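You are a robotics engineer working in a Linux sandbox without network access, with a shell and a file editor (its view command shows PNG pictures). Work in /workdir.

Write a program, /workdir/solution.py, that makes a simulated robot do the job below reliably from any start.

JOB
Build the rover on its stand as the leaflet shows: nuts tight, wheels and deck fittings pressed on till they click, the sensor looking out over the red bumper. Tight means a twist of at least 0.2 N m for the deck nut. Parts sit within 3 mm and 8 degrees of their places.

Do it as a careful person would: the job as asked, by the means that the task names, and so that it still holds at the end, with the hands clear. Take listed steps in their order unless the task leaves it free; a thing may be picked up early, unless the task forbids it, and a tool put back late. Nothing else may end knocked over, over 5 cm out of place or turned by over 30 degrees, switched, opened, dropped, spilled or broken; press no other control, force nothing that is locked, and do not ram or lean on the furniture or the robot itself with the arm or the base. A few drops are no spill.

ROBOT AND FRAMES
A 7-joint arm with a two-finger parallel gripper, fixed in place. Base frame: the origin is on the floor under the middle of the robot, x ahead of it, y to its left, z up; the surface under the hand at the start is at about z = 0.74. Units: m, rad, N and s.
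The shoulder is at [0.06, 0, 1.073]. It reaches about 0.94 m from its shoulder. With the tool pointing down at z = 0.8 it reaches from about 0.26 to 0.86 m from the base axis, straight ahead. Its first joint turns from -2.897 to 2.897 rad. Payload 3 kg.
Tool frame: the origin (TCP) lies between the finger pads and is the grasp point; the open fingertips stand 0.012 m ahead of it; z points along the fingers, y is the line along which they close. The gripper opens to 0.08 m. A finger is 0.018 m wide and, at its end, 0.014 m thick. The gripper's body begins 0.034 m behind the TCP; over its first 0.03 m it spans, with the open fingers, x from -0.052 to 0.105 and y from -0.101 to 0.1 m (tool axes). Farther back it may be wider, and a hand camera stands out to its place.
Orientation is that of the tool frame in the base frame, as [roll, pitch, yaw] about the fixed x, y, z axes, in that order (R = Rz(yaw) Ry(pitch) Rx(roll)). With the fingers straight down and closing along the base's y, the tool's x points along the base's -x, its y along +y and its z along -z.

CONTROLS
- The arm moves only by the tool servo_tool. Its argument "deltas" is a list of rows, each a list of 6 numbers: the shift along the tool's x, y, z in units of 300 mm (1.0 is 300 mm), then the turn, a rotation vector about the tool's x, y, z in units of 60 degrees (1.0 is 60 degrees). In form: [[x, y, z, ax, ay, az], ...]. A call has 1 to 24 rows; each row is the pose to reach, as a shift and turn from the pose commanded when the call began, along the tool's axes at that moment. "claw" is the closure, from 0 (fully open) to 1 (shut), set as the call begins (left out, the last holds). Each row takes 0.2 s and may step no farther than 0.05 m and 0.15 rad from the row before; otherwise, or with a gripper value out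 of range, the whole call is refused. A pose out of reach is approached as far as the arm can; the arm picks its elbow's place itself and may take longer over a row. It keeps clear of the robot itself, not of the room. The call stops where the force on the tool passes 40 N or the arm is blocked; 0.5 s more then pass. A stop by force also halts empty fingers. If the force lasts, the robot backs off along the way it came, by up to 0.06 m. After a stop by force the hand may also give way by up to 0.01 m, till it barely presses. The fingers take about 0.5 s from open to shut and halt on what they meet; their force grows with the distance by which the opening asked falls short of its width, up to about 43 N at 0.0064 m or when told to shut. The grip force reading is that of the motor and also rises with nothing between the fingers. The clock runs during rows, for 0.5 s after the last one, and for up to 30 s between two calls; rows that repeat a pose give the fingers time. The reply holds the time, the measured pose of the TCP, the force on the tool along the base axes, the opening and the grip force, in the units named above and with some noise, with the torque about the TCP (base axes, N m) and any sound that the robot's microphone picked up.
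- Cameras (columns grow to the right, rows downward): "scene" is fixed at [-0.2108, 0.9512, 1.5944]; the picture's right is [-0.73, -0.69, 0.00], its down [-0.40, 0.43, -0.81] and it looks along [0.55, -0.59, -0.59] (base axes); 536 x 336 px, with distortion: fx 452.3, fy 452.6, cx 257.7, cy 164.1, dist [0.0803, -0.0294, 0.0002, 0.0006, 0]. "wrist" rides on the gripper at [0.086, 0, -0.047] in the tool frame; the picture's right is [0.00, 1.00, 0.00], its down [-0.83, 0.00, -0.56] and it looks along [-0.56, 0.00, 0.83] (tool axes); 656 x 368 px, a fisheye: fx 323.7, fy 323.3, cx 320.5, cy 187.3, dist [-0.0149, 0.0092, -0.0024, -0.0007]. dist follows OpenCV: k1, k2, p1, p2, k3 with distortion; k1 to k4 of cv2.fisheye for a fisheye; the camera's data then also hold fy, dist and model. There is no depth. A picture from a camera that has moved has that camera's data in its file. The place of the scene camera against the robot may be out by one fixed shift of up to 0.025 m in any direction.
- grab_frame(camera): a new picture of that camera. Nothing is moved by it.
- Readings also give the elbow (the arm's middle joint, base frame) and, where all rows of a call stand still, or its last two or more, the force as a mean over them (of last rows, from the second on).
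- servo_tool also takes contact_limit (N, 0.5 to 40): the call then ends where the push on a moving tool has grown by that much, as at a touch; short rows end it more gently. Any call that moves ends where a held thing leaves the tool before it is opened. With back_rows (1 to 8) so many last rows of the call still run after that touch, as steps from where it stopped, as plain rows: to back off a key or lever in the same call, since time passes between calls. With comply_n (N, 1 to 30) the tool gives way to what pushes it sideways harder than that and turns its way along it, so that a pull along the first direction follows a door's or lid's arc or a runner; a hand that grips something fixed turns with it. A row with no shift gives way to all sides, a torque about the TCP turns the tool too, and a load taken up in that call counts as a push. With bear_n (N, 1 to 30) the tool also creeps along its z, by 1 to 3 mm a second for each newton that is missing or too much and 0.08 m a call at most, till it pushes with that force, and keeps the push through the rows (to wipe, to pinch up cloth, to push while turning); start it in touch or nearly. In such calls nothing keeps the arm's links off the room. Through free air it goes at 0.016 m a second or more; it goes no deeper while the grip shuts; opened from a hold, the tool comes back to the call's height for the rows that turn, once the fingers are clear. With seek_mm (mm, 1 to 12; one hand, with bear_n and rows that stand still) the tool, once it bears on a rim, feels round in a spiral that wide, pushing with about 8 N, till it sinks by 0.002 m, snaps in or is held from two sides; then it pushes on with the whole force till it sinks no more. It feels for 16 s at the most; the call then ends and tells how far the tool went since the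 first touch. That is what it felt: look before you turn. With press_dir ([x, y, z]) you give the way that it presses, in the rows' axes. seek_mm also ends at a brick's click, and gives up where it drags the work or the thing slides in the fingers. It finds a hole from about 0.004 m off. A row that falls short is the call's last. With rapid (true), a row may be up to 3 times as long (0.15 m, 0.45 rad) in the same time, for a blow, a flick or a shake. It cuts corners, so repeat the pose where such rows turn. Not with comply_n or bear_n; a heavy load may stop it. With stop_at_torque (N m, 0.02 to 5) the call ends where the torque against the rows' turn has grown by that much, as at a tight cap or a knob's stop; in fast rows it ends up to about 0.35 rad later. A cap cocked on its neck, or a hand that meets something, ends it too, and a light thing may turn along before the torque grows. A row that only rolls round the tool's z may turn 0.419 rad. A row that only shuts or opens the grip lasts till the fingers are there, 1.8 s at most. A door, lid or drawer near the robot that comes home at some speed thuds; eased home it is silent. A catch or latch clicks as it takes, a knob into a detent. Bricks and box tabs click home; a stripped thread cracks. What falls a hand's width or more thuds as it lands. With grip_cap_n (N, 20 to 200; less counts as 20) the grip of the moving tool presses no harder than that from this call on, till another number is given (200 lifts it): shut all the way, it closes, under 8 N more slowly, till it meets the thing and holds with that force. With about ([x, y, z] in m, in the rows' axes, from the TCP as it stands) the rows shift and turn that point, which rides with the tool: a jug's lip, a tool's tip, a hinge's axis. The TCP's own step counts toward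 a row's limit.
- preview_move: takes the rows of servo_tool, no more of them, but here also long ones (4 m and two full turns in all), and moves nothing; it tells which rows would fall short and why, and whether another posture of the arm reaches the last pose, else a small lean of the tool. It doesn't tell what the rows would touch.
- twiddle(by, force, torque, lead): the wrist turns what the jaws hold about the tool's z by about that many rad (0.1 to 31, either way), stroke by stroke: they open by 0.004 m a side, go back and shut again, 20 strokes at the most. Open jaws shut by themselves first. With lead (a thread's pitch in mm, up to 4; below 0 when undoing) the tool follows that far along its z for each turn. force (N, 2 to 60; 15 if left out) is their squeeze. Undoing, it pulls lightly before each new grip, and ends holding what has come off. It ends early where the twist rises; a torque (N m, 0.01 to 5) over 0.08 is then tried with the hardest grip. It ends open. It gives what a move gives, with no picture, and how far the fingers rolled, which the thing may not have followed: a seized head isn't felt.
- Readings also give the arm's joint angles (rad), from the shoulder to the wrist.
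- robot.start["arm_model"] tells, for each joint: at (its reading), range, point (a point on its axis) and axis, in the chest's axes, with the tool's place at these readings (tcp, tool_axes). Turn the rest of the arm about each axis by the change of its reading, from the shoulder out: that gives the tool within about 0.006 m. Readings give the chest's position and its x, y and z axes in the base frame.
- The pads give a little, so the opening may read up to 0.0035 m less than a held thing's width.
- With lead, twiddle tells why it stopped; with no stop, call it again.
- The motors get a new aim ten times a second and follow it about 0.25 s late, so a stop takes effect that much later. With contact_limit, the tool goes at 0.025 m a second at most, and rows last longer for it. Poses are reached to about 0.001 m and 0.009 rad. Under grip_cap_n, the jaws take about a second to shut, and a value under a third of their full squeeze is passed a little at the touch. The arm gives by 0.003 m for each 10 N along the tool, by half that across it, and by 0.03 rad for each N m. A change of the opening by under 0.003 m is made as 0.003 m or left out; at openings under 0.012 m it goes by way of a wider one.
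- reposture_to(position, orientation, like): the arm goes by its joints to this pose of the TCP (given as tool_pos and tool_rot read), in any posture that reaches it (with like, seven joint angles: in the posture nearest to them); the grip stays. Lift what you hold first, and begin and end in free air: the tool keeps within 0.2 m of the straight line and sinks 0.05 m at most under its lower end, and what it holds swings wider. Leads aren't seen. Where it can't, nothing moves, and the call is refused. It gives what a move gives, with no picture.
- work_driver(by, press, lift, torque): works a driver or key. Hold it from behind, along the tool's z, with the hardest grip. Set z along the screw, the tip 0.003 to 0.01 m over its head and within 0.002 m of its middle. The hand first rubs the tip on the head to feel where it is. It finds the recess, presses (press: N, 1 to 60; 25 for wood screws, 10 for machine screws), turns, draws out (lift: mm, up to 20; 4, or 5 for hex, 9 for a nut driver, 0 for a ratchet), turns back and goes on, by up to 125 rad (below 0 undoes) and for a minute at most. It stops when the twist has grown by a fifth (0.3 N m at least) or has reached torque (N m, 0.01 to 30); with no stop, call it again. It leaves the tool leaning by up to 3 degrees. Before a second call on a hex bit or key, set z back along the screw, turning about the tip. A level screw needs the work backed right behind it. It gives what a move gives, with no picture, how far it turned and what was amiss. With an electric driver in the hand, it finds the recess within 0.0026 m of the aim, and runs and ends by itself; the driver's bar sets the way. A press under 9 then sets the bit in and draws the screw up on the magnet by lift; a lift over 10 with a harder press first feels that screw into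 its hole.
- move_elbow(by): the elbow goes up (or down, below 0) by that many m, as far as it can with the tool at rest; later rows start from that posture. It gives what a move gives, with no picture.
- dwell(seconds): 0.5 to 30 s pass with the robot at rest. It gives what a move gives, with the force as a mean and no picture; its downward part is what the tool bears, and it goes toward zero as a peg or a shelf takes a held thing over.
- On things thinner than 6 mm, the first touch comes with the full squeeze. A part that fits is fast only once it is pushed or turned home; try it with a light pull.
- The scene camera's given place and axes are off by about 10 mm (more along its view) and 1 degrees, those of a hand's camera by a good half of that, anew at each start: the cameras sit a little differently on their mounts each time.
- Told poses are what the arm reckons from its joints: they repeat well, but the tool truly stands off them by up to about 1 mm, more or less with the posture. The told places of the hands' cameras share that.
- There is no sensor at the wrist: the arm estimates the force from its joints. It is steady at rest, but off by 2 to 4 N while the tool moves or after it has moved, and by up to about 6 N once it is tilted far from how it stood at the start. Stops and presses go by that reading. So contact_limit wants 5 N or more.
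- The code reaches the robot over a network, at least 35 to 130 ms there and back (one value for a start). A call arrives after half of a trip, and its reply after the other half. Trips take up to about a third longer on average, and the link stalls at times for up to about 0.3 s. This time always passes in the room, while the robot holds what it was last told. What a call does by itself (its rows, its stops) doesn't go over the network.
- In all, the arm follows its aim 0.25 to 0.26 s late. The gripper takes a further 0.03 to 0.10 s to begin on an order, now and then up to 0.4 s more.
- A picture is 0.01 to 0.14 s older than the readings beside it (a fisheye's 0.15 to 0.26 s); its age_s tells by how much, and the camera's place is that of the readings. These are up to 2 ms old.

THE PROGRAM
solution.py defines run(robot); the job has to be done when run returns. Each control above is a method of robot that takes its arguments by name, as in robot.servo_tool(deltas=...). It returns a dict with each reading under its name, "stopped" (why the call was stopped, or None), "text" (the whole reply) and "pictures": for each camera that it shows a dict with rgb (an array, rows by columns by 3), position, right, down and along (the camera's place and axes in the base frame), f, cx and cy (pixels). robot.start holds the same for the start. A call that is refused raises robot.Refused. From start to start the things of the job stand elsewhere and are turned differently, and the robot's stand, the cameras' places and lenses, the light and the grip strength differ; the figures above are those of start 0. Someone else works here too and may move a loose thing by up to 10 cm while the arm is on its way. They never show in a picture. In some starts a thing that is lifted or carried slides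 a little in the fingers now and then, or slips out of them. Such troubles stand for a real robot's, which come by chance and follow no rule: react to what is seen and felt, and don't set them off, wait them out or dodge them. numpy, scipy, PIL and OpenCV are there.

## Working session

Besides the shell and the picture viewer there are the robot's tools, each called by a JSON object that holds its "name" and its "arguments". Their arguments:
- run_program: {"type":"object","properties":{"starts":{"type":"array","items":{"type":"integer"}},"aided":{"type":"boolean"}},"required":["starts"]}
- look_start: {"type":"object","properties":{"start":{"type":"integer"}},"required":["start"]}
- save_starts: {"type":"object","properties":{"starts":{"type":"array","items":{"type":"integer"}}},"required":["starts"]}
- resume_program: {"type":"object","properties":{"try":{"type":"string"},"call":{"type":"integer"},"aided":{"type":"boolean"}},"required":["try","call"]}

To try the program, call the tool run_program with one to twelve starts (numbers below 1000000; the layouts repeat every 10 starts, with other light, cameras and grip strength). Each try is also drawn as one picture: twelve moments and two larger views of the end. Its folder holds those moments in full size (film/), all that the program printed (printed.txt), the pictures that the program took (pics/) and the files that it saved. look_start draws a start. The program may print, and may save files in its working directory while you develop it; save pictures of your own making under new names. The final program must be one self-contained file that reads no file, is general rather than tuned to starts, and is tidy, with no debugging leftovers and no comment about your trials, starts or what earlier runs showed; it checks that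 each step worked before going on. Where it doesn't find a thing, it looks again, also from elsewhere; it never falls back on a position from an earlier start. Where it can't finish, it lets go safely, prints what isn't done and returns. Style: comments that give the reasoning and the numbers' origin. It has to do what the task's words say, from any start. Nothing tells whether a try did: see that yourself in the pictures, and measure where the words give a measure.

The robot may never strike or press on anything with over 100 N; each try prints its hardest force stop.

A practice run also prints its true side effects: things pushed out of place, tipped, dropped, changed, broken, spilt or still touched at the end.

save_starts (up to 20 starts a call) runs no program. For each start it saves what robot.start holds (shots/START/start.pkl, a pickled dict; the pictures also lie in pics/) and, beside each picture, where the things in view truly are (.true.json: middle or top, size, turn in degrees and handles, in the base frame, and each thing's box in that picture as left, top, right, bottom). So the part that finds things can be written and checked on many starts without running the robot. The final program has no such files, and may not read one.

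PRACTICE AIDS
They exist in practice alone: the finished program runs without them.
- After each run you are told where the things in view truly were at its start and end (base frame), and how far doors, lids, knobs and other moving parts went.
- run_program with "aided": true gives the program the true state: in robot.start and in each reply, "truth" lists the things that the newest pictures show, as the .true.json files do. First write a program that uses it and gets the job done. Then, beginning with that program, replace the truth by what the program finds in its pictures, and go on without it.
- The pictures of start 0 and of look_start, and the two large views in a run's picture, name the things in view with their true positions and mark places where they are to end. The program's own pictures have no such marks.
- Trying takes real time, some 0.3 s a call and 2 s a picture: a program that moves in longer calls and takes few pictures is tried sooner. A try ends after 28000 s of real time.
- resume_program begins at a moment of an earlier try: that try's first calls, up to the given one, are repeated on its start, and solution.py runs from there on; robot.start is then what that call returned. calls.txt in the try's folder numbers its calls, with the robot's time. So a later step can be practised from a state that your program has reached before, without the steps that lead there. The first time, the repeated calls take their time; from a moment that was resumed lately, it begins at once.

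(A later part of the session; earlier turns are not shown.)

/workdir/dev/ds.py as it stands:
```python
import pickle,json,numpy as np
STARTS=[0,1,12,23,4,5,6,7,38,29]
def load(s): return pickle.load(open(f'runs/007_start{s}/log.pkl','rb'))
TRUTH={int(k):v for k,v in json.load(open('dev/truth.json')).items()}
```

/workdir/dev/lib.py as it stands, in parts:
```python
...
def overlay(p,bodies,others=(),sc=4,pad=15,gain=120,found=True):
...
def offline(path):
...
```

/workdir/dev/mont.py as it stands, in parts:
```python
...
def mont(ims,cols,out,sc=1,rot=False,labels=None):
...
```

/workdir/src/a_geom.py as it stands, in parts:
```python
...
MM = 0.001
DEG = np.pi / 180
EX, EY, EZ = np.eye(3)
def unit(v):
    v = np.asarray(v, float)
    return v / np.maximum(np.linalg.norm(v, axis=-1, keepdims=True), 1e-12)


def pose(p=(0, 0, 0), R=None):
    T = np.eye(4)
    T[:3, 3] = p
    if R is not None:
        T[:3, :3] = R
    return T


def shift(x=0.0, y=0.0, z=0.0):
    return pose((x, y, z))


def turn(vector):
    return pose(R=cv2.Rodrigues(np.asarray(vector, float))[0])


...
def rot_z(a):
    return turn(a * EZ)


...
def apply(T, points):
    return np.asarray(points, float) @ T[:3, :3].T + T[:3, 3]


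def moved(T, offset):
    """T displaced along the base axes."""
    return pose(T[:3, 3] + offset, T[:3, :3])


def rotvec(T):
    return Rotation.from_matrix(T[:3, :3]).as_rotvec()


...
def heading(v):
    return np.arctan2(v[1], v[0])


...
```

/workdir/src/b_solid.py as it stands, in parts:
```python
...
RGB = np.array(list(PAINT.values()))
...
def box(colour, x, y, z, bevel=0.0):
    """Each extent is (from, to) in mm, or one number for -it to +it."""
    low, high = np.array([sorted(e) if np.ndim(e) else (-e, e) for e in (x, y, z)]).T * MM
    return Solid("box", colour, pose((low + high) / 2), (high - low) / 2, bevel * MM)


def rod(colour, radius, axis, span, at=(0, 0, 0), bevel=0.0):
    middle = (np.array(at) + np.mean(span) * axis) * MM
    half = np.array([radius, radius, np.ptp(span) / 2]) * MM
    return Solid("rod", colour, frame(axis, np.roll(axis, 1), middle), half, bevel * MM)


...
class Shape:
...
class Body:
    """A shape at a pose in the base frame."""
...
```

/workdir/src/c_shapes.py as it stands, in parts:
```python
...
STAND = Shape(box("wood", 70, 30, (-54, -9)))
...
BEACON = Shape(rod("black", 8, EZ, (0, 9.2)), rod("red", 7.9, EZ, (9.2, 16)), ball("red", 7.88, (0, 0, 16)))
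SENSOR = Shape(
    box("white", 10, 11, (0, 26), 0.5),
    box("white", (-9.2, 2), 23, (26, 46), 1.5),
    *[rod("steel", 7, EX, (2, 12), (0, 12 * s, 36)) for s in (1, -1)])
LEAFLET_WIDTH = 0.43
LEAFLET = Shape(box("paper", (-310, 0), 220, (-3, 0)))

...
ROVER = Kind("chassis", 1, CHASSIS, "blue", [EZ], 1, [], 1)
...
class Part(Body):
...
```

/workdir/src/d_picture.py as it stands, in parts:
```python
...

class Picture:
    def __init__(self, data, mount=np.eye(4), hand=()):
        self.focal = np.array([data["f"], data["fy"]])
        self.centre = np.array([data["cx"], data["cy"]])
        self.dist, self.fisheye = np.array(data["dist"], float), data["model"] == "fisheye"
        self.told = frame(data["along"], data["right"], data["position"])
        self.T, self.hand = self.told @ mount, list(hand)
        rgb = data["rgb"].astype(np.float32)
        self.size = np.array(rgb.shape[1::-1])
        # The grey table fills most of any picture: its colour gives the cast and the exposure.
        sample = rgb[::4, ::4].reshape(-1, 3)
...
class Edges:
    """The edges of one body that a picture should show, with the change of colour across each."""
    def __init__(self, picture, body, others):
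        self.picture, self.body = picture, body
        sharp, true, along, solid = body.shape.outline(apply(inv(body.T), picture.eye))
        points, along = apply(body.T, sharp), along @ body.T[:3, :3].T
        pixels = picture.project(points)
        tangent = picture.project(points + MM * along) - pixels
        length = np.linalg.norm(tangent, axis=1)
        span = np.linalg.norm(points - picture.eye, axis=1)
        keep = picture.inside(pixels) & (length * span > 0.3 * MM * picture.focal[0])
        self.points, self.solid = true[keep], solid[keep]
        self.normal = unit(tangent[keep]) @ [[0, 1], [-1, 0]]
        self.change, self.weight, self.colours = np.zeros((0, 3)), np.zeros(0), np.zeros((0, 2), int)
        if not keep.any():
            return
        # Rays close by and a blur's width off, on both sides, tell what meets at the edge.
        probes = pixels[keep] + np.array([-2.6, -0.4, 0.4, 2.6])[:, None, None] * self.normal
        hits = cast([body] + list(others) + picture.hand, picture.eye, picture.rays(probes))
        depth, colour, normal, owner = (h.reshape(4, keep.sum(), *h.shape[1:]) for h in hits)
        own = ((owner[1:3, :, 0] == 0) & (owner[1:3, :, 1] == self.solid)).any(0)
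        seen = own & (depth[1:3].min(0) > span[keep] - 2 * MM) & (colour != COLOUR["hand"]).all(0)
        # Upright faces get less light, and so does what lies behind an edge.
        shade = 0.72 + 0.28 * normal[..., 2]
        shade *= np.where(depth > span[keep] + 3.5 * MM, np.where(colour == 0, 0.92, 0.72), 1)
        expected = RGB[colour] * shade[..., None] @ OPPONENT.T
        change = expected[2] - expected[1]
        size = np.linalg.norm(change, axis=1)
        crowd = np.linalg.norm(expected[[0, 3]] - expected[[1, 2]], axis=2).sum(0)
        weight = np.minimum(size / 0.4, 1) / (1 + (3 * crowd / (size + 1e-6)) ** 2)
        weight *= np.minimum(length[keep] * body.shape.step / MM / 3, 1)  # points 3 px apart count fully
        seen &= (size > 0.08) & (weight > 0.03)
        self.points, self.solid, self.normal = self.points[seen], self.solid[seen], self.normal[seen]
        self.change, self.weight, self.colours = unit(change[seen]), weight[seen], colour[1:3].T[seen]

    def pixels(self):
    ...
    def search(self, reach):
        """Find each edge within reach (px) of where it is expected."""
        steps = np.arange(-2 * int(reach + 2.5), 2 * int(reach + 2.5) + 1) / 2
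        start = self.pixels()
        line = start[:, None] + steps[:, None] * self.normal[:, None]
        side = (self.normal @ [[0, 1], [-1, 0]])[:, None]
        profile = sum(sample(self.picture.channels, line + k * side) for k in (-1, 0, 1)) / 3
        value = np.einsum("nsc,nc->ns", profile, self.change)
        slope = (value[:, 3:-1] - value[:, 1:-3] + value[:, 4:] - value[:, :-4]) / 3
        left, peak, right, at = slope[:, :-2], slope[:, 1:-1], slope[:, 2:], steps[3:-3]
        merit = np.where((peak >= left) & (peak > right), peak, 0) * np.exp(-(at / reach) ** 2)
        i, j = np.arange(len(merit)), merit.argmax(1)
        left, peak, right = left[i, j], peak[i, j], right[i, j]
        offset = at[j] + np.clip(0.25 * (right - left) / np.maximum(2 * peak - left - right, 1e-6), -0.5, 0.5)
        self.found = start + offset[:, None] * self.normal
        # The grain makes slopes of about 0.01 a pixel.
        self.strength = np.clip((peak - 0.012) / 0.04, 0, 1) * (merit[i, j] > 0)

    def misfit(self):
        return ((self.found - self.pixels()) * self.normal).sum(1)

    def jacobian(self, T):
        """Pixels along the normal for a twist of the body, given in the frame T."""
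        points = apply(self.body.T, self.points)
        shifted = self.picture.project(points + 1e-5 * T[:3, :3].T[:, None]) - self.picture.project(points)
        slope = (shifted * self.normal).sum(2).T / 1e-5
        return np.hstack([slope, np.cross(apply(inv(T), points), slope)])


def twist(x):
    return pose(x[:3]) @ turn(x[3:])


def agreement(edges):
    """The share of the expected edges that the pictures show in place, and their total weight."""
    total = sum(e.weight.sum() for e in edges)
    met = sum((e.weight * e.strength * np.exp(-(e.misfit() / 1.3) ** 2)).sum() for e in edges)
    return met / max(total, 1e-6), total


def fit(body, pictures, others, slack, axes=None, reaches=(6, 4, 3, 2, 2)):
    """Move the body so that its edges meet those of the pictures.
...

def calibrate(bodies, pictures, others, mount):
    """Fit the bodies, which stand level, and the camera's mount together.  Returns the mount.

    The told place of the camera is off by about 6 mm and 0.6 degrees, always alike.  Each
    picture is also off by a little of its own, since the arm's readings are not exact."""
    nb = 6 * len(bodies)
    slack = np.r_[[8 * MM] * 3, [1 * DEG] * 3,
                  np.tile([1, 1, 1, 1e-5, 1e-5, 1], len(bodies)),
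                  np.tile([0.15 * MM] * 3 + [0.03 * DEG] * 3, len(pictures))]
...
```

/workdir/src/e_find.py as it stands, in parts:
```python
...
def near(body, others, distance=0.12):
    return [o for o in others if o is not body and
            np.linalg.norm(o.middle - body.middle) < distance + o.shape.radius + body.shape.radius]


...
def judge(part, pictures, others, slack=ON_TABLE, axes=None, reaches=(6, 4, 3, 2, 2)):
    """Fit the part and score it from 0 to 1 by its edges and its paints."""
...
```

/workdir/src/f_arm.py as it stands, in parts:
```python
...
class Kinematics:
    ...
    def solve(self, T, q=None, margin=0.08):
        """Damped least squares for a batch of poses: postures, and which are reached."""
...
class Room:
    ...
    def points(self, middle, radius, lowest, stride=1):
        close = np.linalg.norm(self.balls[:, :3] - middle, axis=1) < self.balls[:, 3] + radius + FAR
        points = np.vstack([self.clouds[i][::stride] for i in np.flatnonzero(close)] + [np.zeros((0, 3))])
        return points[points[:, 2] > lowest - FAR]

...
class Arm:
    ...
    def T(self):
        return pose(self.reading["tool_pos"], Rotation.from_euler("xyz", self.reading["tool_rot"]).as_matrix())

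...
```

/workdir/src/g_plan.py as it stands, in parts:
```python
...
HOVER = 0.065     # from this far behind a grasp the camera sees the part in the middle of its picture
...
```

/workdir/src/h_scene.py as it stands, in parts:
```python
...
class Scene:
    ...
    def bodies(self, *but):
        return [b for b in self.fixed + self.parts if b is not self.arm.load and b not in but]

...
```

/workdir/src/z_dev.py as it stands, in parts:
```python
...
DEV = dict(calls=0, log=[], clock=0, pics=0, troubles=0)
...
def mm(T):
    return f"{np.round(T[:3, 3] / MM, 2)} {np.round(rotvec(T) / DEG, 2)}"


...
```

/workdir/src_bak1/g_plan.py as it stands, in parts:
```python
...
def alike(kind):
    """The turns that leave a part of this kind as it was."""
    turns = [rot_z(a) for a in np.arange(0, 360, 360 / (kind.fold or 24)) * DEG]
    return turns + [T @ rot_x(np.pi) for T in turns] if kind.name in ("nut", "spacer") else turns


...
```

```bash
cd /workdir; python3 - <<'E'
p='src/d_picture.py'; s=open(p).read()
s=s.replace('''        self.change, self.weight, self.colours = np.zeros((0, 3)), np.zeros(0), np.zeros((0, 2), int)
        if not keep.any():''','''        if not keep.any():''')
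s=s.replace('''        self.points, self.solid, self.normal = self.points[seen], self.solid[seen], self.normal[seen]
        self.change, self.weight, self.colours = unit(change[seen]), weight[seen], colour[1:3].T[seen]
''','''        self.points, self.normal, self.change, self.weight = \\
            self.points[seen], self.normal[seen], unit(change[seen]), weight[seen]
        # Close to the hand, in its shadow, white may as well look darker than grey.
        self.either = (PALE[colour[1:3]].all(0) & (span[keep] < EITHER))[seen]
''')
s=s.replace('''        self.points, self.solid = true[keep], solid[keep]
''','''        self.points = true[keep]
''').replace("(owner[1:3, :, 1] == self.solid)","(owner[1:3, :, 1] == solid[keep])")
s=s.replace('''        left, peak, right, at =''','''        slope[self.either] = np.abs(slope[self.either])
        left, peak, right, at =''')
s=s.replace('''

class Picture:''','''
PALE = RGB.min(1) > 0.9
EITHER = 0.2


class Picture:''',1)
open(p,'w').write(s)
p='src/c_shapes.py'; s=open(p).read()
s=s.replace('''    *[rod("steel", 7, EX, (2, 12), (0, 12 * s, 36)) for s in (1, -1)])''','''    *[rod("steel", 7.3, EX, (2, 12), (0, 12 * s, 36)) for s in (1, -1)],
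    *[rod("black", 6, EX, (2, 12.02), (0, 12 * s, 36)) for s in (1, -1)])''')
open(p,'w').write(s)
E
cat > dev/t24.py <<'E'
exec(open('dev/lib.py').read())
for f in sorted(glob.glob('runs/015_start%s/p0*.pkl'%sys.argv[1])):
    S=pickle.load(open(f,'rb'))['state']
    if S['load'] is not None or not S['parts']: continue
    job=offline(f);arm=job.arm;sc=job.scene
    tip=apply(arm.T,[0,0,HOVER])
    p=min(sc.parts,key=lambda p:np.linalg.norm(p.middle-tip))
    if p.kind.name not in('spacer','sensor') or np.linalg.norm(p.middle-tip)>0.035: continue
    out=[]
    for EITHER in (0,0.2):
        row=[]
        for off in ((0,0,0),(0.03,0.01,0),(-0.01,0.03,0),(0,-0.03,0)):
            q=Part(p.kind,moved(p.T,off))
            if p.fitted: 
                sh=fit(q,[job.pic],near(q,sc.bodies(p)),np.r_[[0.7*MM]*3,[1*DEG]*3],reaches=(3,2,2))[0];row.append(f'{sh:.2f}')
            else:
                judge(q,[job.pic],sc.bodies(p),reaches=(9,6,4,3,2,2));row.append(f'{q.score:.2f}/{q.share:.2f}')
            if off==(0,0,0): row.append(str(np.round((q.middle-p.middle)[:2]/MM,1)))
        out.append(' '.join(row))
    print(f[14:17],f[-8:-4],p.kind.name,'F' if p.fitted else ' ',np.round(p.T[2,:3],0),' | '.join(out))
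E
export OMP_NUM_THREADS=1; (python3 dev/t24.py '10[035]' > /tmp/a.txt &  python3 dev/t24.py '10[79]' > /tmp/b.txt; wait); cat /tmp/a.txt /tmp/b.txt
```

```text
100 0025 sensor   [-1. -0.  0.] 0.44/0.89 [-0.1  0.3] 0.00/0.10 0.05/0.23 0.01/0.13 | 0.44/0.89 [-0.1  0.3] 0.00/0.20 0.08/0.33 0.01/0.22
100 0135 spacer   [ 0. -0.  1.] 0.68/0.92 [-0.9  0.5] 0.00/0.06 0.00/0.06 0.00/0.08 | 0.69/0.93 [-0.9  0.5] 0.00/0.06 0.00/0.05 0.00/0.10
100 0145 spacer F [-0. -0.  1.] 0.75 [-0.7  0.2] 0.01 0.11 0.03 | 0.75 [-0.7  0.2] 0.03 0.10 0.03
100 0148 spacer   [ 0. -0.  1.] 0.83/0.95 [-0.7 -0.1] 0.00/0.09 0.02/0.04 0.00/0.00 | 0.80/0.93 [-0.7 -0.1] 0.00/0.09 0.03/0.06 0.00/0.00
100 0161 spacer   [0. 0. 1.] 0.69/0.87 [0.7 0.1] 0.00/0.06 0.00/0.05 0.00/0.09 | 0.77/0.96 [0.6 0.1] 0.00/0.07 0.00/0.06 0.00/0.11
100 0171 spacer F [-0. -0.  1.] 0.68 [-0.3  0. ] 0.19 0.03 0.04 | 0.78 [-0.2  0. ] 0.24 0.04 0.05
103 0169 spacer   [0. 0. 1.] 0.62/0.77 [-0.6 -0.1] 0.00/0.01 0.00/0.00 0.00/0.03 | 0.66/0.82 [-0.5 -0.1] 0.00/0.00 0.00/0.00 0.00/0.06
103 0180 spacer F [0. 0. 1.] 0.68 [-0.   0.1] 0.02 0.08 0.05 | 0.68 [-0.   0.1] 0.02 0.10 0.05
103 0183 spacer   [0. 0. 1.] 0.53/0.77 [0.  0.3] 0.12/0.19 0.24/0.35 0.01/0.02 | 0.58/0.85 [0.  0.3] 0.17/0.27 0.22/0.32 0.01/0.02
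103 0198 spacer   [0. 0. 1.] 0.66/0.83 [0.6 1.6] 0.00/0.00 0.00/0.01 0.00/0.02 | 0.73/0.92 [0.6 1.6] 0.00/0.00 0.00/0.01 0.00/0.02
103 0208 spacer F [-0.  0.  1.] 0.65 [-0.2 -0. ] 0.08 0.07 0.00 | 0.86 [-0.2 -0. ] 0.14 0.09 0.09
103 0461 sensor   [-1. -0.  0.] 0.92/0.94 [0.9 0.1] 0.00/0.01 0.00/0.07 0.00/0.05 | 0.92/0.94 [0.9 0.1] 0.00/0.10 0.00/0.11 0.00/0.10
103 0474 sensor   [-1. -0.  0.] 0.80/0.91 [0.2 0.4] 0.00/0.19 0.00/0.02 0.00/0.17 | 0.80/0.91 [0.2 0.4] 0.00/0.21 0.00/0.01 0.00/0.19
103 0488 sensor   [-1.  0.  0.] 0.31/0.56 [ 0.1 -1. ] 0.00/0.14 0.12/0.15 0.21/0.27 | 0.30/0.57 [-1.  -0.7] 0.00/0.11 0.18/0.23 0.20/0.25
103 0503 sensor   [0. 0. 1.] 0.56/0.73 [-0.6  1.9] 0.00/0.06 0.02/0.03 0.00/0.02 | 0.61/0.80 [-0.6  1.9] 0.00/0.03 0.03/0.05 0.00/0.06
103 0514 sensor F [0. 0. 1.] 0.56 [-0.1  0.1] 0.05 0.02 0.07 | 0.58 [-0.3 -0.1] 0.10 0.07 0.31
105 0148 spacer   [0. 0. 1.] 0.80/0.86 [-0.3 -0.4] 0.00/0.00 0.00/0.01 0.00/0.00 | 0.80/0.86 [-0.3 -0.4] 0.00/0.00 0.00/0.01 0.00/0.07
105 0151 spacer   [ 0. -0.  1.] 0.89/0.96 [-0.1  0.2] 0.00/0.04 0.00/0.00 0.00/0.00 | 0.89/0.96 [-0.1  0.2] 0.00/0.04 0.00/0.01 0.00/0.00
105 0164 spacer   [0. 0. 1.] 0.67/0.85 [1.1 1.3] 0.00/0.00 0.00/0.01 0.00/0.03 | 0.69/0.88 [1.1 1.3] 0.00/0.01 0.00/0.02 0.00/0.05
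105 0174 spacer F [-0.  0.  1.] 0.67 [0.4 0.2] 0.01 0.09 0.03 | 0.68 [0.4 0.2] 0.01 0.10 0.03
105 0177 spacer   [0. 0. 1.] 0.65/0.85 [-0.6  0.2] 0.00/0.00 0.00/0.02 0.00/0.04 | 0.66/0.86 [-0.6  0.2] 0.00/0.00 0.00/0.03 0.00/0.07
105 0190 spacer   [0. 0. 1.] 0.73/0.91 [ 0.4 -0.1] 0.00/0.00 0.00/0.00 0.00/0.01 | 0.75/0.93 [ 0.4 -0.1] 0.00/0.00 0.00/0.02 0.00/0.01
105 0200 spacer F [-0. -0.  1.] 0.63 [-0.1  0.6] 0.05 0.02 0.02 | 0.86 [-0.1  0.7] 0.09 0.05 0.12
105 0415 sensor   [-1.  0.  0.] 0.45/0.58 [-0.1  0.4] 0.09/0.15 0.17/0.22 0.08/0.19 | 0.52/0.67 [0.5 2.4] 0.08/0.15 0.22/0.28 0.10/0.21
105 0430 sensor   [0. 0. 1.] 0.35/0.46 [0.6 0.4] 0.00/0.04 0.00/0.02 0.00/0.02 | 0.61/0.79 [-0.8  1.2] 0.00/0.08 0.00/0.03 0.00/0.05
105 0441 sensor F [-0. -0.  1.] 0.54 [ 0. -0.] 0.05 0.03 0.01 | 0.73 [0.1 0. ] 0.07 0.07 0.04
107 0035 sensor   [-1. -0.  0.] 0.60/0.86 [-1.6 -1. ] 0.00/0.02 0.00/0.16 0.00/0.06 | 0.60/0.86 [-1.6 -1. ] 0.00/0.06 0.00/0.16 0.00/0.12
107 0143 spacer   [-0.  0.  1.] 0.61/0.80 [0.4 1.3] 0.00/0.08 0.00/0.02 0.00/0.01 | 0.60/0.80 [0.4 1.4] 0.00/0.10 0.00/0.02 0.00/0.01
107 0153 spacer F [ 0. -0.  1.] 0.41 [-0.2  0. ] 0.00 0.06 0.03 | 0.41 [-0.2  0. ] 0.00 0.09 0.03
107 0156 spacer   [-0.  0.  1.] 0.54/0.73 [-1.3 -0.1] 0.00/0.04 0.06/0.13 0.00/0.01 | 0.53/0.72 [-1.3 -0.1] 0.00/0.05 0.04/0.12 0.00/0.01
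107 0167 spacer F [ 0. -0.  1.] 0.53 [-0.4 -0.2] 0.02 0.06 0.01 | 0.72 [-0.3 -0.1] 0.04 0.07 0.01
107 0452 sensor   [-1.  0.  0.] 0.83/0.90 [0.2 0.5] 0.00/0.01 0.00/0.12 0.00/0.20 | 0.83/0.90 [0.2 0.5] 0.00/0.03 0.00/0.13 0.00/0.20
107 0466 sensor   [0. 0. 1.] 0.32/0.45 [0.2 1.1] 0.00/0.06 0.00/0.07 0.00/0.04 | 0.40/0.56 [0.2 1.2] 0.00/0.07 0.00/0.17 0.00/0.07
107 0476 sensor   [-0.  0.  1.] 0.34/0.52 [-1.8 -0.7] 0.00/0.06 0.00/0.04 0.06/0.09 | 0.48/0.69 [-1.5 -1. ] 0.00/0.10 0.00/0.13 0.06/0.10
107 0487 sensor F [0. 0. 1.] 0.26 [-0.7 -0.4] 0.04 0.00 0.08 | 0.37 [-0.8 -0.4] 0.07 0.03 0.30
109 0028 sensor   [-1. -0.  0.] 0.58/0.85 [-0.4  0.4] 0.04/0.11 0.02/0.14 0.00/0.07 | 0.58/0.84 [-0.5  0.4] 0.05/0.14 0.02/0.13 0.00/0.18
109 0162 spacer   [-0. -0.  1.] 0.69/0.86 [-0.2  0.9] 0.00/0.00 0.00/0.02 0.00/0.01 | 0.73/0.93 [-0.2  0.8] 0.00/0.00 0.00/0.02 0.00/0.01
109 0176 spacer   [-0. -0.  1.] 0.50/0.73 [0.6 0.8] 0.00/0.11 0.00/0.00 0.00/0.16 | 0.60/0.87 [0.6 0.7] 0.00/0.12 0.00/0.01 0.00/0.16
109 0190 spacer   [0. 0. 1.] 0.58/0.74 [-0.1  0.5] 0.00/0.01 0.00/0.02 0.00/0.02 | 0.65/0.84 [-0.1  0.5] 0.00/0.01 0.00/0.02 0.00/0.07
109 0193 spacer   [ 0. -0.  1.] 0.68/0.83 [-0.  -0.3] 0.00/0.02 0.00/0.02 0.00/0.02 | 0.73/0.89 [-0.  -0.3] 0.00/0.02 0.00/0.02 0.00/0.06
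109 0196 spacer   [ 0. -0.  1.] 0.58/0.73 [-0.2  0.2] 0.00/0.03 0.00/0.01 0.00/0.01 | 0.64/0.80 [-0.2  0.2] 0.00/0.03 0.00/0.02 0.00/0.06
109 0206 spacer F [ 0. -0.  1.] 0.65 [-0.3 -0.2] 0.08 0.09 0.01 | 0.80 [-0.3 -0.2] 0.13 0.15 0.01
109 0209 spacer   [-0.  1. -0.] 0.66/0.81 [-0.3 -0.3] 0.00/0.06 0.00/0.00 0.00/0.04 | 0.69/0.86 [-0.3 -0.3] 0.00/0.02 0.00/0.00 0.00/0.03
109 0222 spacer   [0. 1. 0.] 0.66/0.83 [2.3 2.6] 0.00/0.07 0.05/0.09 0.00/0.00 | 0.65/0.83 [2.3 2.6] 0.00/0.14 0.05/0.09 0.00/0.00
109 0225 spacer   [ 0.  1. -0.] 0.62/0.80 [0.  0.1] 0.00/0.00 0.00/0.11 0.00/0.07 | 0.63/0.80 [0.  0.1] 0.00/0.28 0.00/0.11 0.00/0.08
109 0240 spacer   [ 0.  0. -1.] 0.61/0.78 [-0.9  0.9] 0.00/0.01 0.00/0.02 0.00/0.02 | 0.43/0.55 [-0.9  0.9] 0.00/0.01 0.00/0.02 0.00/0.07
109 0250 spacer F [ 0.  0. -1.] 0.67 [-0.4 -0.3] 0.05 0.07 0.04 | 0.86 [-0.2 -0.4] 0.13 0.10 0.04
109 0532 sensor   [-1.  0.  0.] 0.01/0.04 [-0.6  0.9] 0.02/0.06 0.00/0.07 0.00/0.00 | 0.01/0.07 [-0.9  0.3] 0.03/0.10 0.00/0.09 0.00/0.01
109 0542 sensor   [-1. -0.  0.] 0.46/0.73 [-0.7  0.9] 0.14/0.23 0.21/0.28 0.24/0.33 | 0.50/0.80 [-0.2 -0.1] 0.25/0.42 0.17/0.23 0.31/0.42
109 0556 sensor   [0. 0. 1.] 0.00/0.14 [1.1 0. ] 0.00/0.04 0.00/0.06 0.00/0.03 | 0.00/0.31 [2.9 0.1] 0.00/0.08 0.00/0.10 0.00/0.12
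109 0568 sensor   [0. 0. 1.] 0.46/0.63 [0.8 0.1] 0.00/0.10 0.00/0.15 0.00/0.09 | 0.54/0.73 [0.8 0.1] 0.00/0.11 0.00/0.18 0.00/0.09
109 0581 sensor   [0. 0. 1.] 0.30/0.44 [-0.1 -0. ] 0.00/0.06 0.00/0.07 0.00/0.17 | 0.38/0.56 [-0.1 -0. ] 0.00/0.11 0.00/0.08 0.00/0.19
109 0590 sensor   [-0.  0.  1.] 0.38/0.49 [0.4 0.8] 0.00/0.09 0.00/0.04 0.00/0.05 | 0.52/0.78 [ 0.4 -0.6] 0.00/0.11 0.00/0.09 0.00/0.06
109 0603 sensor F [-0.  0.  1.] 0.76 [ 0.1 -0.3] 0.01 0.02 0.03 | 0.78 [ 0.1 -0.3] 0.07 0.05 0.07
```

```bash
cd /workdir; cat > /tmp/t.py <<'E'
exec(open('dev/lib.py').read())
ims=[]
for f in ['109/p0556','109/p0581','107/p0466','103/p0488','105/p0415','109/p0542']:
    job=offline('runs/015_start'+f+'.pkl');sc=job.scene
    p=[p for p in sc.parts if p.kind.name=='sensor'][0]
    q=Part(p.kind,p.T);judge(q,[job.pic],sc.bodies(p),reaches=(9,6,4,3,2,2))
    ims.append(overlay(job.pic,[q],sc.bodies(p),sc=3,pad=25))
import inspect;print(inspect.signature(mont))
mont(ims,'v/a.png',3)
E
python3 /tmp/t.py; cat dev/mont.py
```

```text
(ims, cols, out, sc=1, rot=False, labels=None)
import sys,pickle,cv2,numpy as np
def mont(ims,cols,out,sc=1,rot=False,labels=None):
    o=[]
    for i,im in enumerate(ims):
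        im=np.ascontiguousarray(im[::-1,::-1] if rot else im)
        im=cv2.resize(im,None,fx=sc,fy=sc,interpolation=cv2.INTER_CUBIC)
        if labels: cv2.putText(im,str(labels[i]),(4,16),0,0.55,(255,0,255),2)
        o.append(im)
    h=max(i.shape[0] for i in o);w=max(i.shape[1] for i in o)
    o=[cv2.copyMakeBorder(i,0,h-i.shape[0],0,w-i.shape[1],0) for i in o]
    while len(o)%cols:o.append(o[0]*0)
    cv2.imwrite(out,np.vstack([np.hstack(o[i:i+cols]) for i in range(0,len(o),cols)])[:,:,::-1])Traceback (most recent call last):
  File "/tmp/t.py", line 9, in <module>
    mont(ims,'v/a.png',3)
    ~~~~^^^^^^^^^^^^^^^^^
  File "/workdir/dev/mont.py", line 11, in mont
    while len(o)%cols:o.append(o[0]*0)
          ~~~~~~^~~~~
TypeError: unsupported operand type(s) for %: 'int' and 'str'
```

```bash
cd /workdir; sed -i "s#mont(ims,'v/a.png',3)#mont(ims,3,'v/a.png')#" /tmp/t.py; python3 /tmp/t.py >/dev/null
```

```text
(no output)
```

View /workdir/v/a.png

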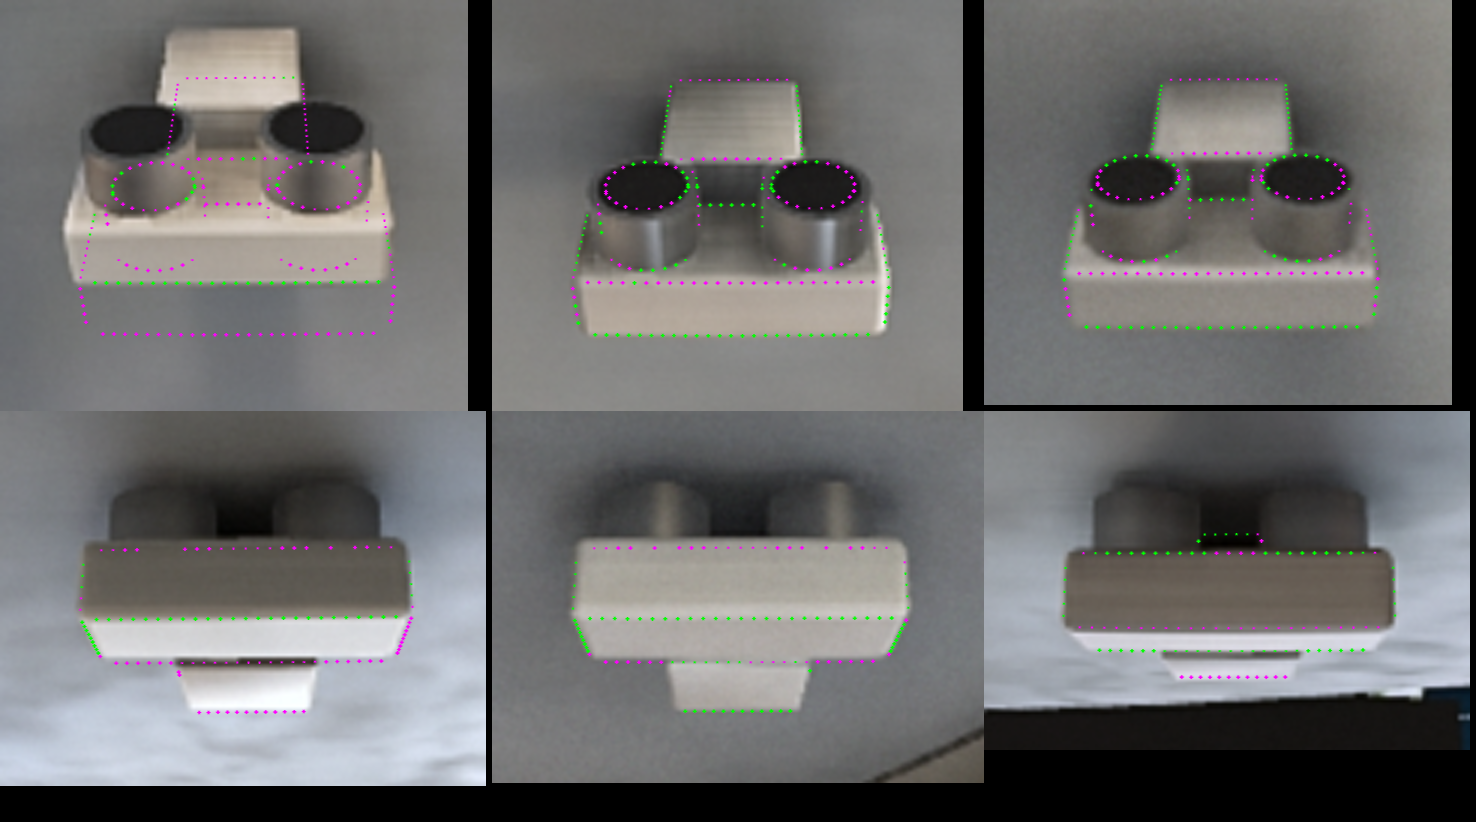

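```bash
cd /workdir; cat > dev/t25.py <<'E'
exec(open('dev/lib.py').read())
F=['100/p0025','103/p0461','103/p0474','103/p0488','103/p0503','103/p0514','105/p0415','105/p0430','105/p0441','107/p0035','107/p0452','107/p0466','107/p0476','107/p0487','109/p0028','109/p0542','109/p0568','109/p0581','109/p0590','109/p0603']
D=[]
for f in F:
    job=offline('runs/015_start'+f+'.pkl');sc=job.scene
    p=[p for p in sc.parts if p.kind.name=='sensor'][0]
    q=Part(p.kind,p.T);judge(q,[job.pic],sc.bodies(p),reaches=(9,6,4,3,2,2))
    D.append((job.pic,q.T,near(q,sc.bodies(p))))
P=dict(fx0=-10,fx1=10,fy=11,fz=26,hx0=-9.2,hx1=2,hy=23,hz=46,bev=1.5,er=7.6,br=6.6,ex=12,ey=12,ez=36)
def shape(P):
    globals().update(P)
    return Shape(box("white",(fx0,fx1),fy,(0,fz),0.5),box("white",(hx0,hx1),hy,(fz,hz),bev),
      *[rod("steel",er,EX,(hx1,ex),(0,ey*s,ez)) for s in (1,-1)],*[rod("black",br,EX,(hx1,ex+.02),(0,ey*s,ez)) for s in (1,-1)])
def val(P):
    S=shape(P);return np.mean([fit(Body(S,T),[pic],o,np.array([3*MM,3*MM,.6*MM,.5*DEG,.5*DEG,5*DEG]),reaches=(4,3,2,2))[0] for pic,T,o in D])
best=val(P);print(best,flush=True)
for step in (0.6,0.3):
    for k in P:
        for s in (step,-step):
            ok=False
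            while (v:=val({**P,k:P[k]+s}))>best+0.001: best=v;P[k]+=s;ok=True
            if ok:break
        print(k,round(P[k],2),round(best,3),flush=True)
E
export OMP_NUM_THREADS=1; nohup python3 dev/t25.py > /tmp/t25.txt 2>&1 &
```

```text
(no output)
```

```bash
cd /workdir; python3 - <<'E'
import pickle,glob,numpy as np
np.set_printoptions(suppress=True,precision=2,linewidth=150)
for s in (100,103,105,107,109):
    Q=np.array([pickle.load(open(f,'rb'))['state']['reading']['joint angles'] for f in sorted(glob.glob(f'runs/015_start{s}/p0*.pkl'))])
    print(s,Q.min(0),Q.max(0))
S=pickle.load(open('shots/0/start.pkl','rb'));print(np.array(S['arm_model']['range']).T)
E
grep -c "out of reach" runs/015_*/log.txt; cat /tmp/t25.txt
```

```text
100 [-0.5  -1.   -0.53  1.12 -0.61  0.16 -3.06] [1.11 1.01 0.47 2.98 0.98 1.71 1.99]
103 [-0.67  0.25 -0.39  0.96 -0.7   0.25 -3.13] [1.53 1.18 1.14 2.43 0.52 1.88 1.9 ]
105 [-0.19  0.14 -0.45  0.84 -1.23  0.25 -3.53] [1.8  1.2  1.15 2.69 0.64 1.7  2.02]
107 [-0.24  0.22 -0.51  0.81 -1.83  0.01 -3.19] [1.8  1.33 0.89 2.45 0.44 1.86 2.06]
109 [-0.17  0.06 -0.63  0.74 -1.26 -0.16 -3.07] [1.44 1.2  0.86 2.64 0.81 1.91 2.03]
[[-2.86 -1.73 -2.86  0.1  -2.86 -0.58 -3.65]
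 [ 2.86  1.73  2.86  3.04  2.86  3.12  2.08]]
runs/015_start100/log.txt:0
runs/015_start103/log.txt:0
runs/015_start105/log.txt:0
runs/015_start107/log.txt:0
runs/015_start109/log.txt:0
0.7653034825675067
fx0 -10.6 0.772
fx1 9.4 0.778
fy 11 0.778
fz 25.4 0.786
hx0 -9.2 0.786
hx1 2 0.786
hy 23 0.786
hz 46 0.786
bev 1.5 0.786
er 7.0 0.788
br 6.6 0.788
ex 12 0.788
ey 12.6 0.798
ez 36 0.798
fx0 -10.6 0.798
fx1 9.4 0.798
fy 11 0.798
fz 25.7 0.803
hx0 -9.2 0.803
hx1 2 0.803
hy 23 0.803
hz 46 0.803
bev 1.5 0.803
er 7.3 0.805
br 6.6 0.805
ex 12 0.805
ey 12.6 0.805
ez 36 0.805
```

```bash
cd /workdir; python3 - <<'E'
p='src/c_shapes.py'; s=open(p).read()
a=s.index('SENSOR = Shape('); b=s.index('LEAFLET_WIDTH')
s=s[:a]+'''SENSOR = Shape(
    box("white", 10, 11, (0, 25.7), 0.5),
    box("white", (-8.6, 2.6), 23, (25.7, 46), 1.5),
    *[rod("steel", 7.3, EX, (2.6, 12.6), (0, 12.6 * s, 36)) for s in (1, -1)],
    *[rod("black", 6.6, EX, (2.6, 12.62), (0, 12.6 * s, 36)) for s in (1, -1)])
'''+s[b:]
open(p,'w').write(s)
p='src/d_picture.py'; s=open(p).read()
a=s.index('def calibrate(')
s=s[:a]+'''def calibrate(chassis, pictures, others, mount):
    """Fit the chassis, which stands level at a known height, and the camera's mount together.

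    The told place of the camera is off by about 6 mm and 0.6 degrees, always alike.  Each
    picture is also off by a little of its own, since the arm's readings are not exact.
    Returns the mount and the agreement of the edges."""
    slack = np.r_[[8 * MM] * 3, [1 * DEG] * 3,
                  1, 1, ZSLACK, 1e-5, 1e-5, 1,
                  np.tile([0.15 * MM] * 3 + [0.03 * DEG] * 3, len(pictures))]
    x = np.r_[mount[:3, 3], rotvec(mount), np.zeros(len(slack) - 6)]
    home = shift(*chassis.T[:2, 3], ROVER.rests[0][2, 3]) @ rot_z(heading(chassis.T[:, 0]))
    for reach in (14, 10, 7, 5, 3, 2, 2):
        edges = [(j, e) for j, p in enumerate(pictures) if len((e := Edges(p, chassis, others)).points)]
        for _, e in edges:
            e.search(reach)
        for _ in range(3):
            H = np.diag(1 / slack ** 2)
            g = -H @ x
            for j, e in edges:
                r, camera = e.misfit(), -e.jacobian(e.picture.T)
                J = np.hstack([camera, e.jacobian(pose(chassis.T[:3, 3])), camera])
                k = np.r_[0:12, 12 + 6 * j:18 + 6 * j]
                w = e.weight * e.strength / (1 + (r / (0.3 * reach)) ** 2) ** 2
                H[np.ix_(k, k)] += J.T @ (w[:, None] * J)
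                g[k] += J.T @ (w * r)
            x = x + np.linalg.solve(H, g)
            chassis.T = moved(home @ turn(x[9:12]), x[6:9])
            for picture, d in zip(pictures, x[12:].reshape(-1, 6)):
                picture.T = picture.told @ twist(x[:6]) @ twist(d)
    return twist(x[:6]), agreement([e for _, e in edges])[0]
ZSLACK = 0.3 * MM
'''
open(p,'w').write(s)
E
cat > dev/t26.py <<'E'
exec(open('dev/lib.py').read())
print(ROVER.rests[0][2,3])
for st in sys.argv[1:]:
    fs=sorted(glob.glob(f'runs/015_start{st}/p0*.pkl'))
    first=sorted(glob.glob(f'runs/015_start{st}/s0*.pkl'))[0];n0=int(first[-8:-4])
    J0=offline(first)
    sv=[offline(f) for f in fs if int(f[-8:-4])<n0]
    H=[]
    for f in fs:
        if int(f[-8:-4])<n0: continue
        job=offline(f);arm=job.arm;sc=job.scene
        if arm.load: continue
        tip=apply(arm.T,[0,0,HOVER]);p=min(sc.parts,key=lambda p:np.linalg.norm(p.middle-tip))
        if p.fitted or np.linalg.norm(p.middle-tip)>0.035 or p.kind.name in('sensor','deck','motor'):continue
        t=[t for t in DEV['truth'] if 'centre' in t and np.linalg.norm(t['centre']-p.middle)<0.006]
        if t: H.append((job,p,np.array(t[0]['centre'])))
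    print(st,len(sv),len(H),'chassis z',J0.scene.chassis.T[2,3])
    for ZSLACK in (1,0.3*MM,0.1*MM):
        ch=Part(ROVER,J0.scene.chassis.T);mount=J0.arm.mount
        pics=[j.pic for j in sv][:10]
        for p in pics:p.T=p.told@mount
        mount,sh=calibrate(ch,pics,[Body(STAND,ch.T)],mount)
        E=[]
        for job,p,c in H:
            job.pic.T=job.pic.told@mount;q=Part(p.kind,p.T);judge(q,[job.pic],job.scene.bodies(p),reaches=(9,6,4,3,2,2))
            if q.score>0.4:
                y=job.arm.T[:3,1];E.append([(q.middle-c)@np.cross(y,-EZ),(q.middle-c)@y])
        E=np.array(E)/MM
        print('  ',ZSLACK,mm(mount),f'{sh:.3f}',np.round(ch.T[:3,3],4),'err',E.mean(0),E.std(0),flush=True)
E
export OMP_NUM_THREADS=1; (python3 dev/t26.py 100 103 105 > /tmp/a.txt 2>&1 &  python3 dev/t26.py 107 109 > /tmp/b.txt 2>&1; wait); cat /tmp/a.txt /tmp/b.txt
```

```text
0.7945000000000001
100 11 17 chassis z 0.795027376377474
   1 [-0.14  2.85  2.32] [-0.48 -0.6  -0.23] 0.914 [0.454 0.181 0.795] err [-0.574  1.023] [0.778 0.616]
   0.0003 [-0.14  2.66  2.63] [-0.5  -0.61 -0.23] 0.915 [0.454 0.181 0.795] err [-0.416  1.022] [0.753 0.616]
   0.0001 [-0.13  2.62  2.7 ] [-0.5  -0.61 -0.23] 0.914 [0.454 0.181 0.794] err [-0.379  1.02 ] [0.747 0.614]
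103 12 21 chassis z 0.7944257468405551
   1 [0.92 4.92 1.31] [-0.01 -0.23  0.1 ] 0.905 [0.407 0.52  0.794] err [-0.124 -0.125] [0.518 0.381]
   0.0003 [0.92 4.98 1.2 ] [-0.01 -0.23  0.1 ] 0.905 [0.407 0.52  0.794] err [-0.178 -0.127] [0.553 0.382]
   0.0001 [0.91 4.99 1.18] [-0.01 -0.23  0.1 ] 0.905 [0.407 0.52  0.794] err [-0.19  -0.128] [0.56  0.382]
105 12 23 chassis z 0.7945462854669328
   1 [-1.7  -1.34  4.96] [ 0.06  0.32 -0.11] 0.904 [0.336 0.52  0.795] err [-0.58 -0.3 ] [0.59  0.682]
   0.0003 [-1.7  -1.36  5.01] [ 0.06  0.32 -0.11] 0.904 [0.336 0.52  0.794] err [-0.554 -0.299] [0.581 0.681]
   0.0001 [-1.7  -1.37  5.02] [ 0.06  0.32 -0.11] 0.904 [0.336 0.52  0.794] err [-0.544 -0.299] [0.576 0.681]
0.7945000000000001
107 15 23 chassis z 0.7957878327129041
   1 [ 3.68 -1.34 -4.09] [-0.13  0.03  0.03] 0.848 [0.478 0.52  0.796] err [-1.423 -0.14 ] [1.436 0.663]
   0.0003 [ 3.68 -1.81 -3.28] [-0.15  0.02  0.03] 0.848 [0.478 0.52  0.795] err [-0.895 -0.128] [1.25  0.674]
   0.0001 [ 3.68 -1.92 -3.08] [-0.16  0.02  0.03] 0.848 [0.478 0.52  0.794] err [-0.775 -0.114] [1.212 0.667]
109 12 29 chassis z 0.7951385674819841
   1 [ 3.26 -6.82 -1.92] [-0.02  0.51  0.15] 0.875 [0.477 0.449 0.795] err [-0.388  0.449] [0.832 0.525]
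   0.0003 [ 3.27 -7.1  -1.43] [-0.04  0.51  0.15] 0.874 [0.477 0.449 0.795] err [-0.113  0.462] [0.647 0.529]
   0.0001 [ 3.27 -7.16 -1.32] [-0.04  0.51  0.15] 0.874 [0.477 0.449 0.794] err [-0.048  0.465] [0.609 0.529]
```

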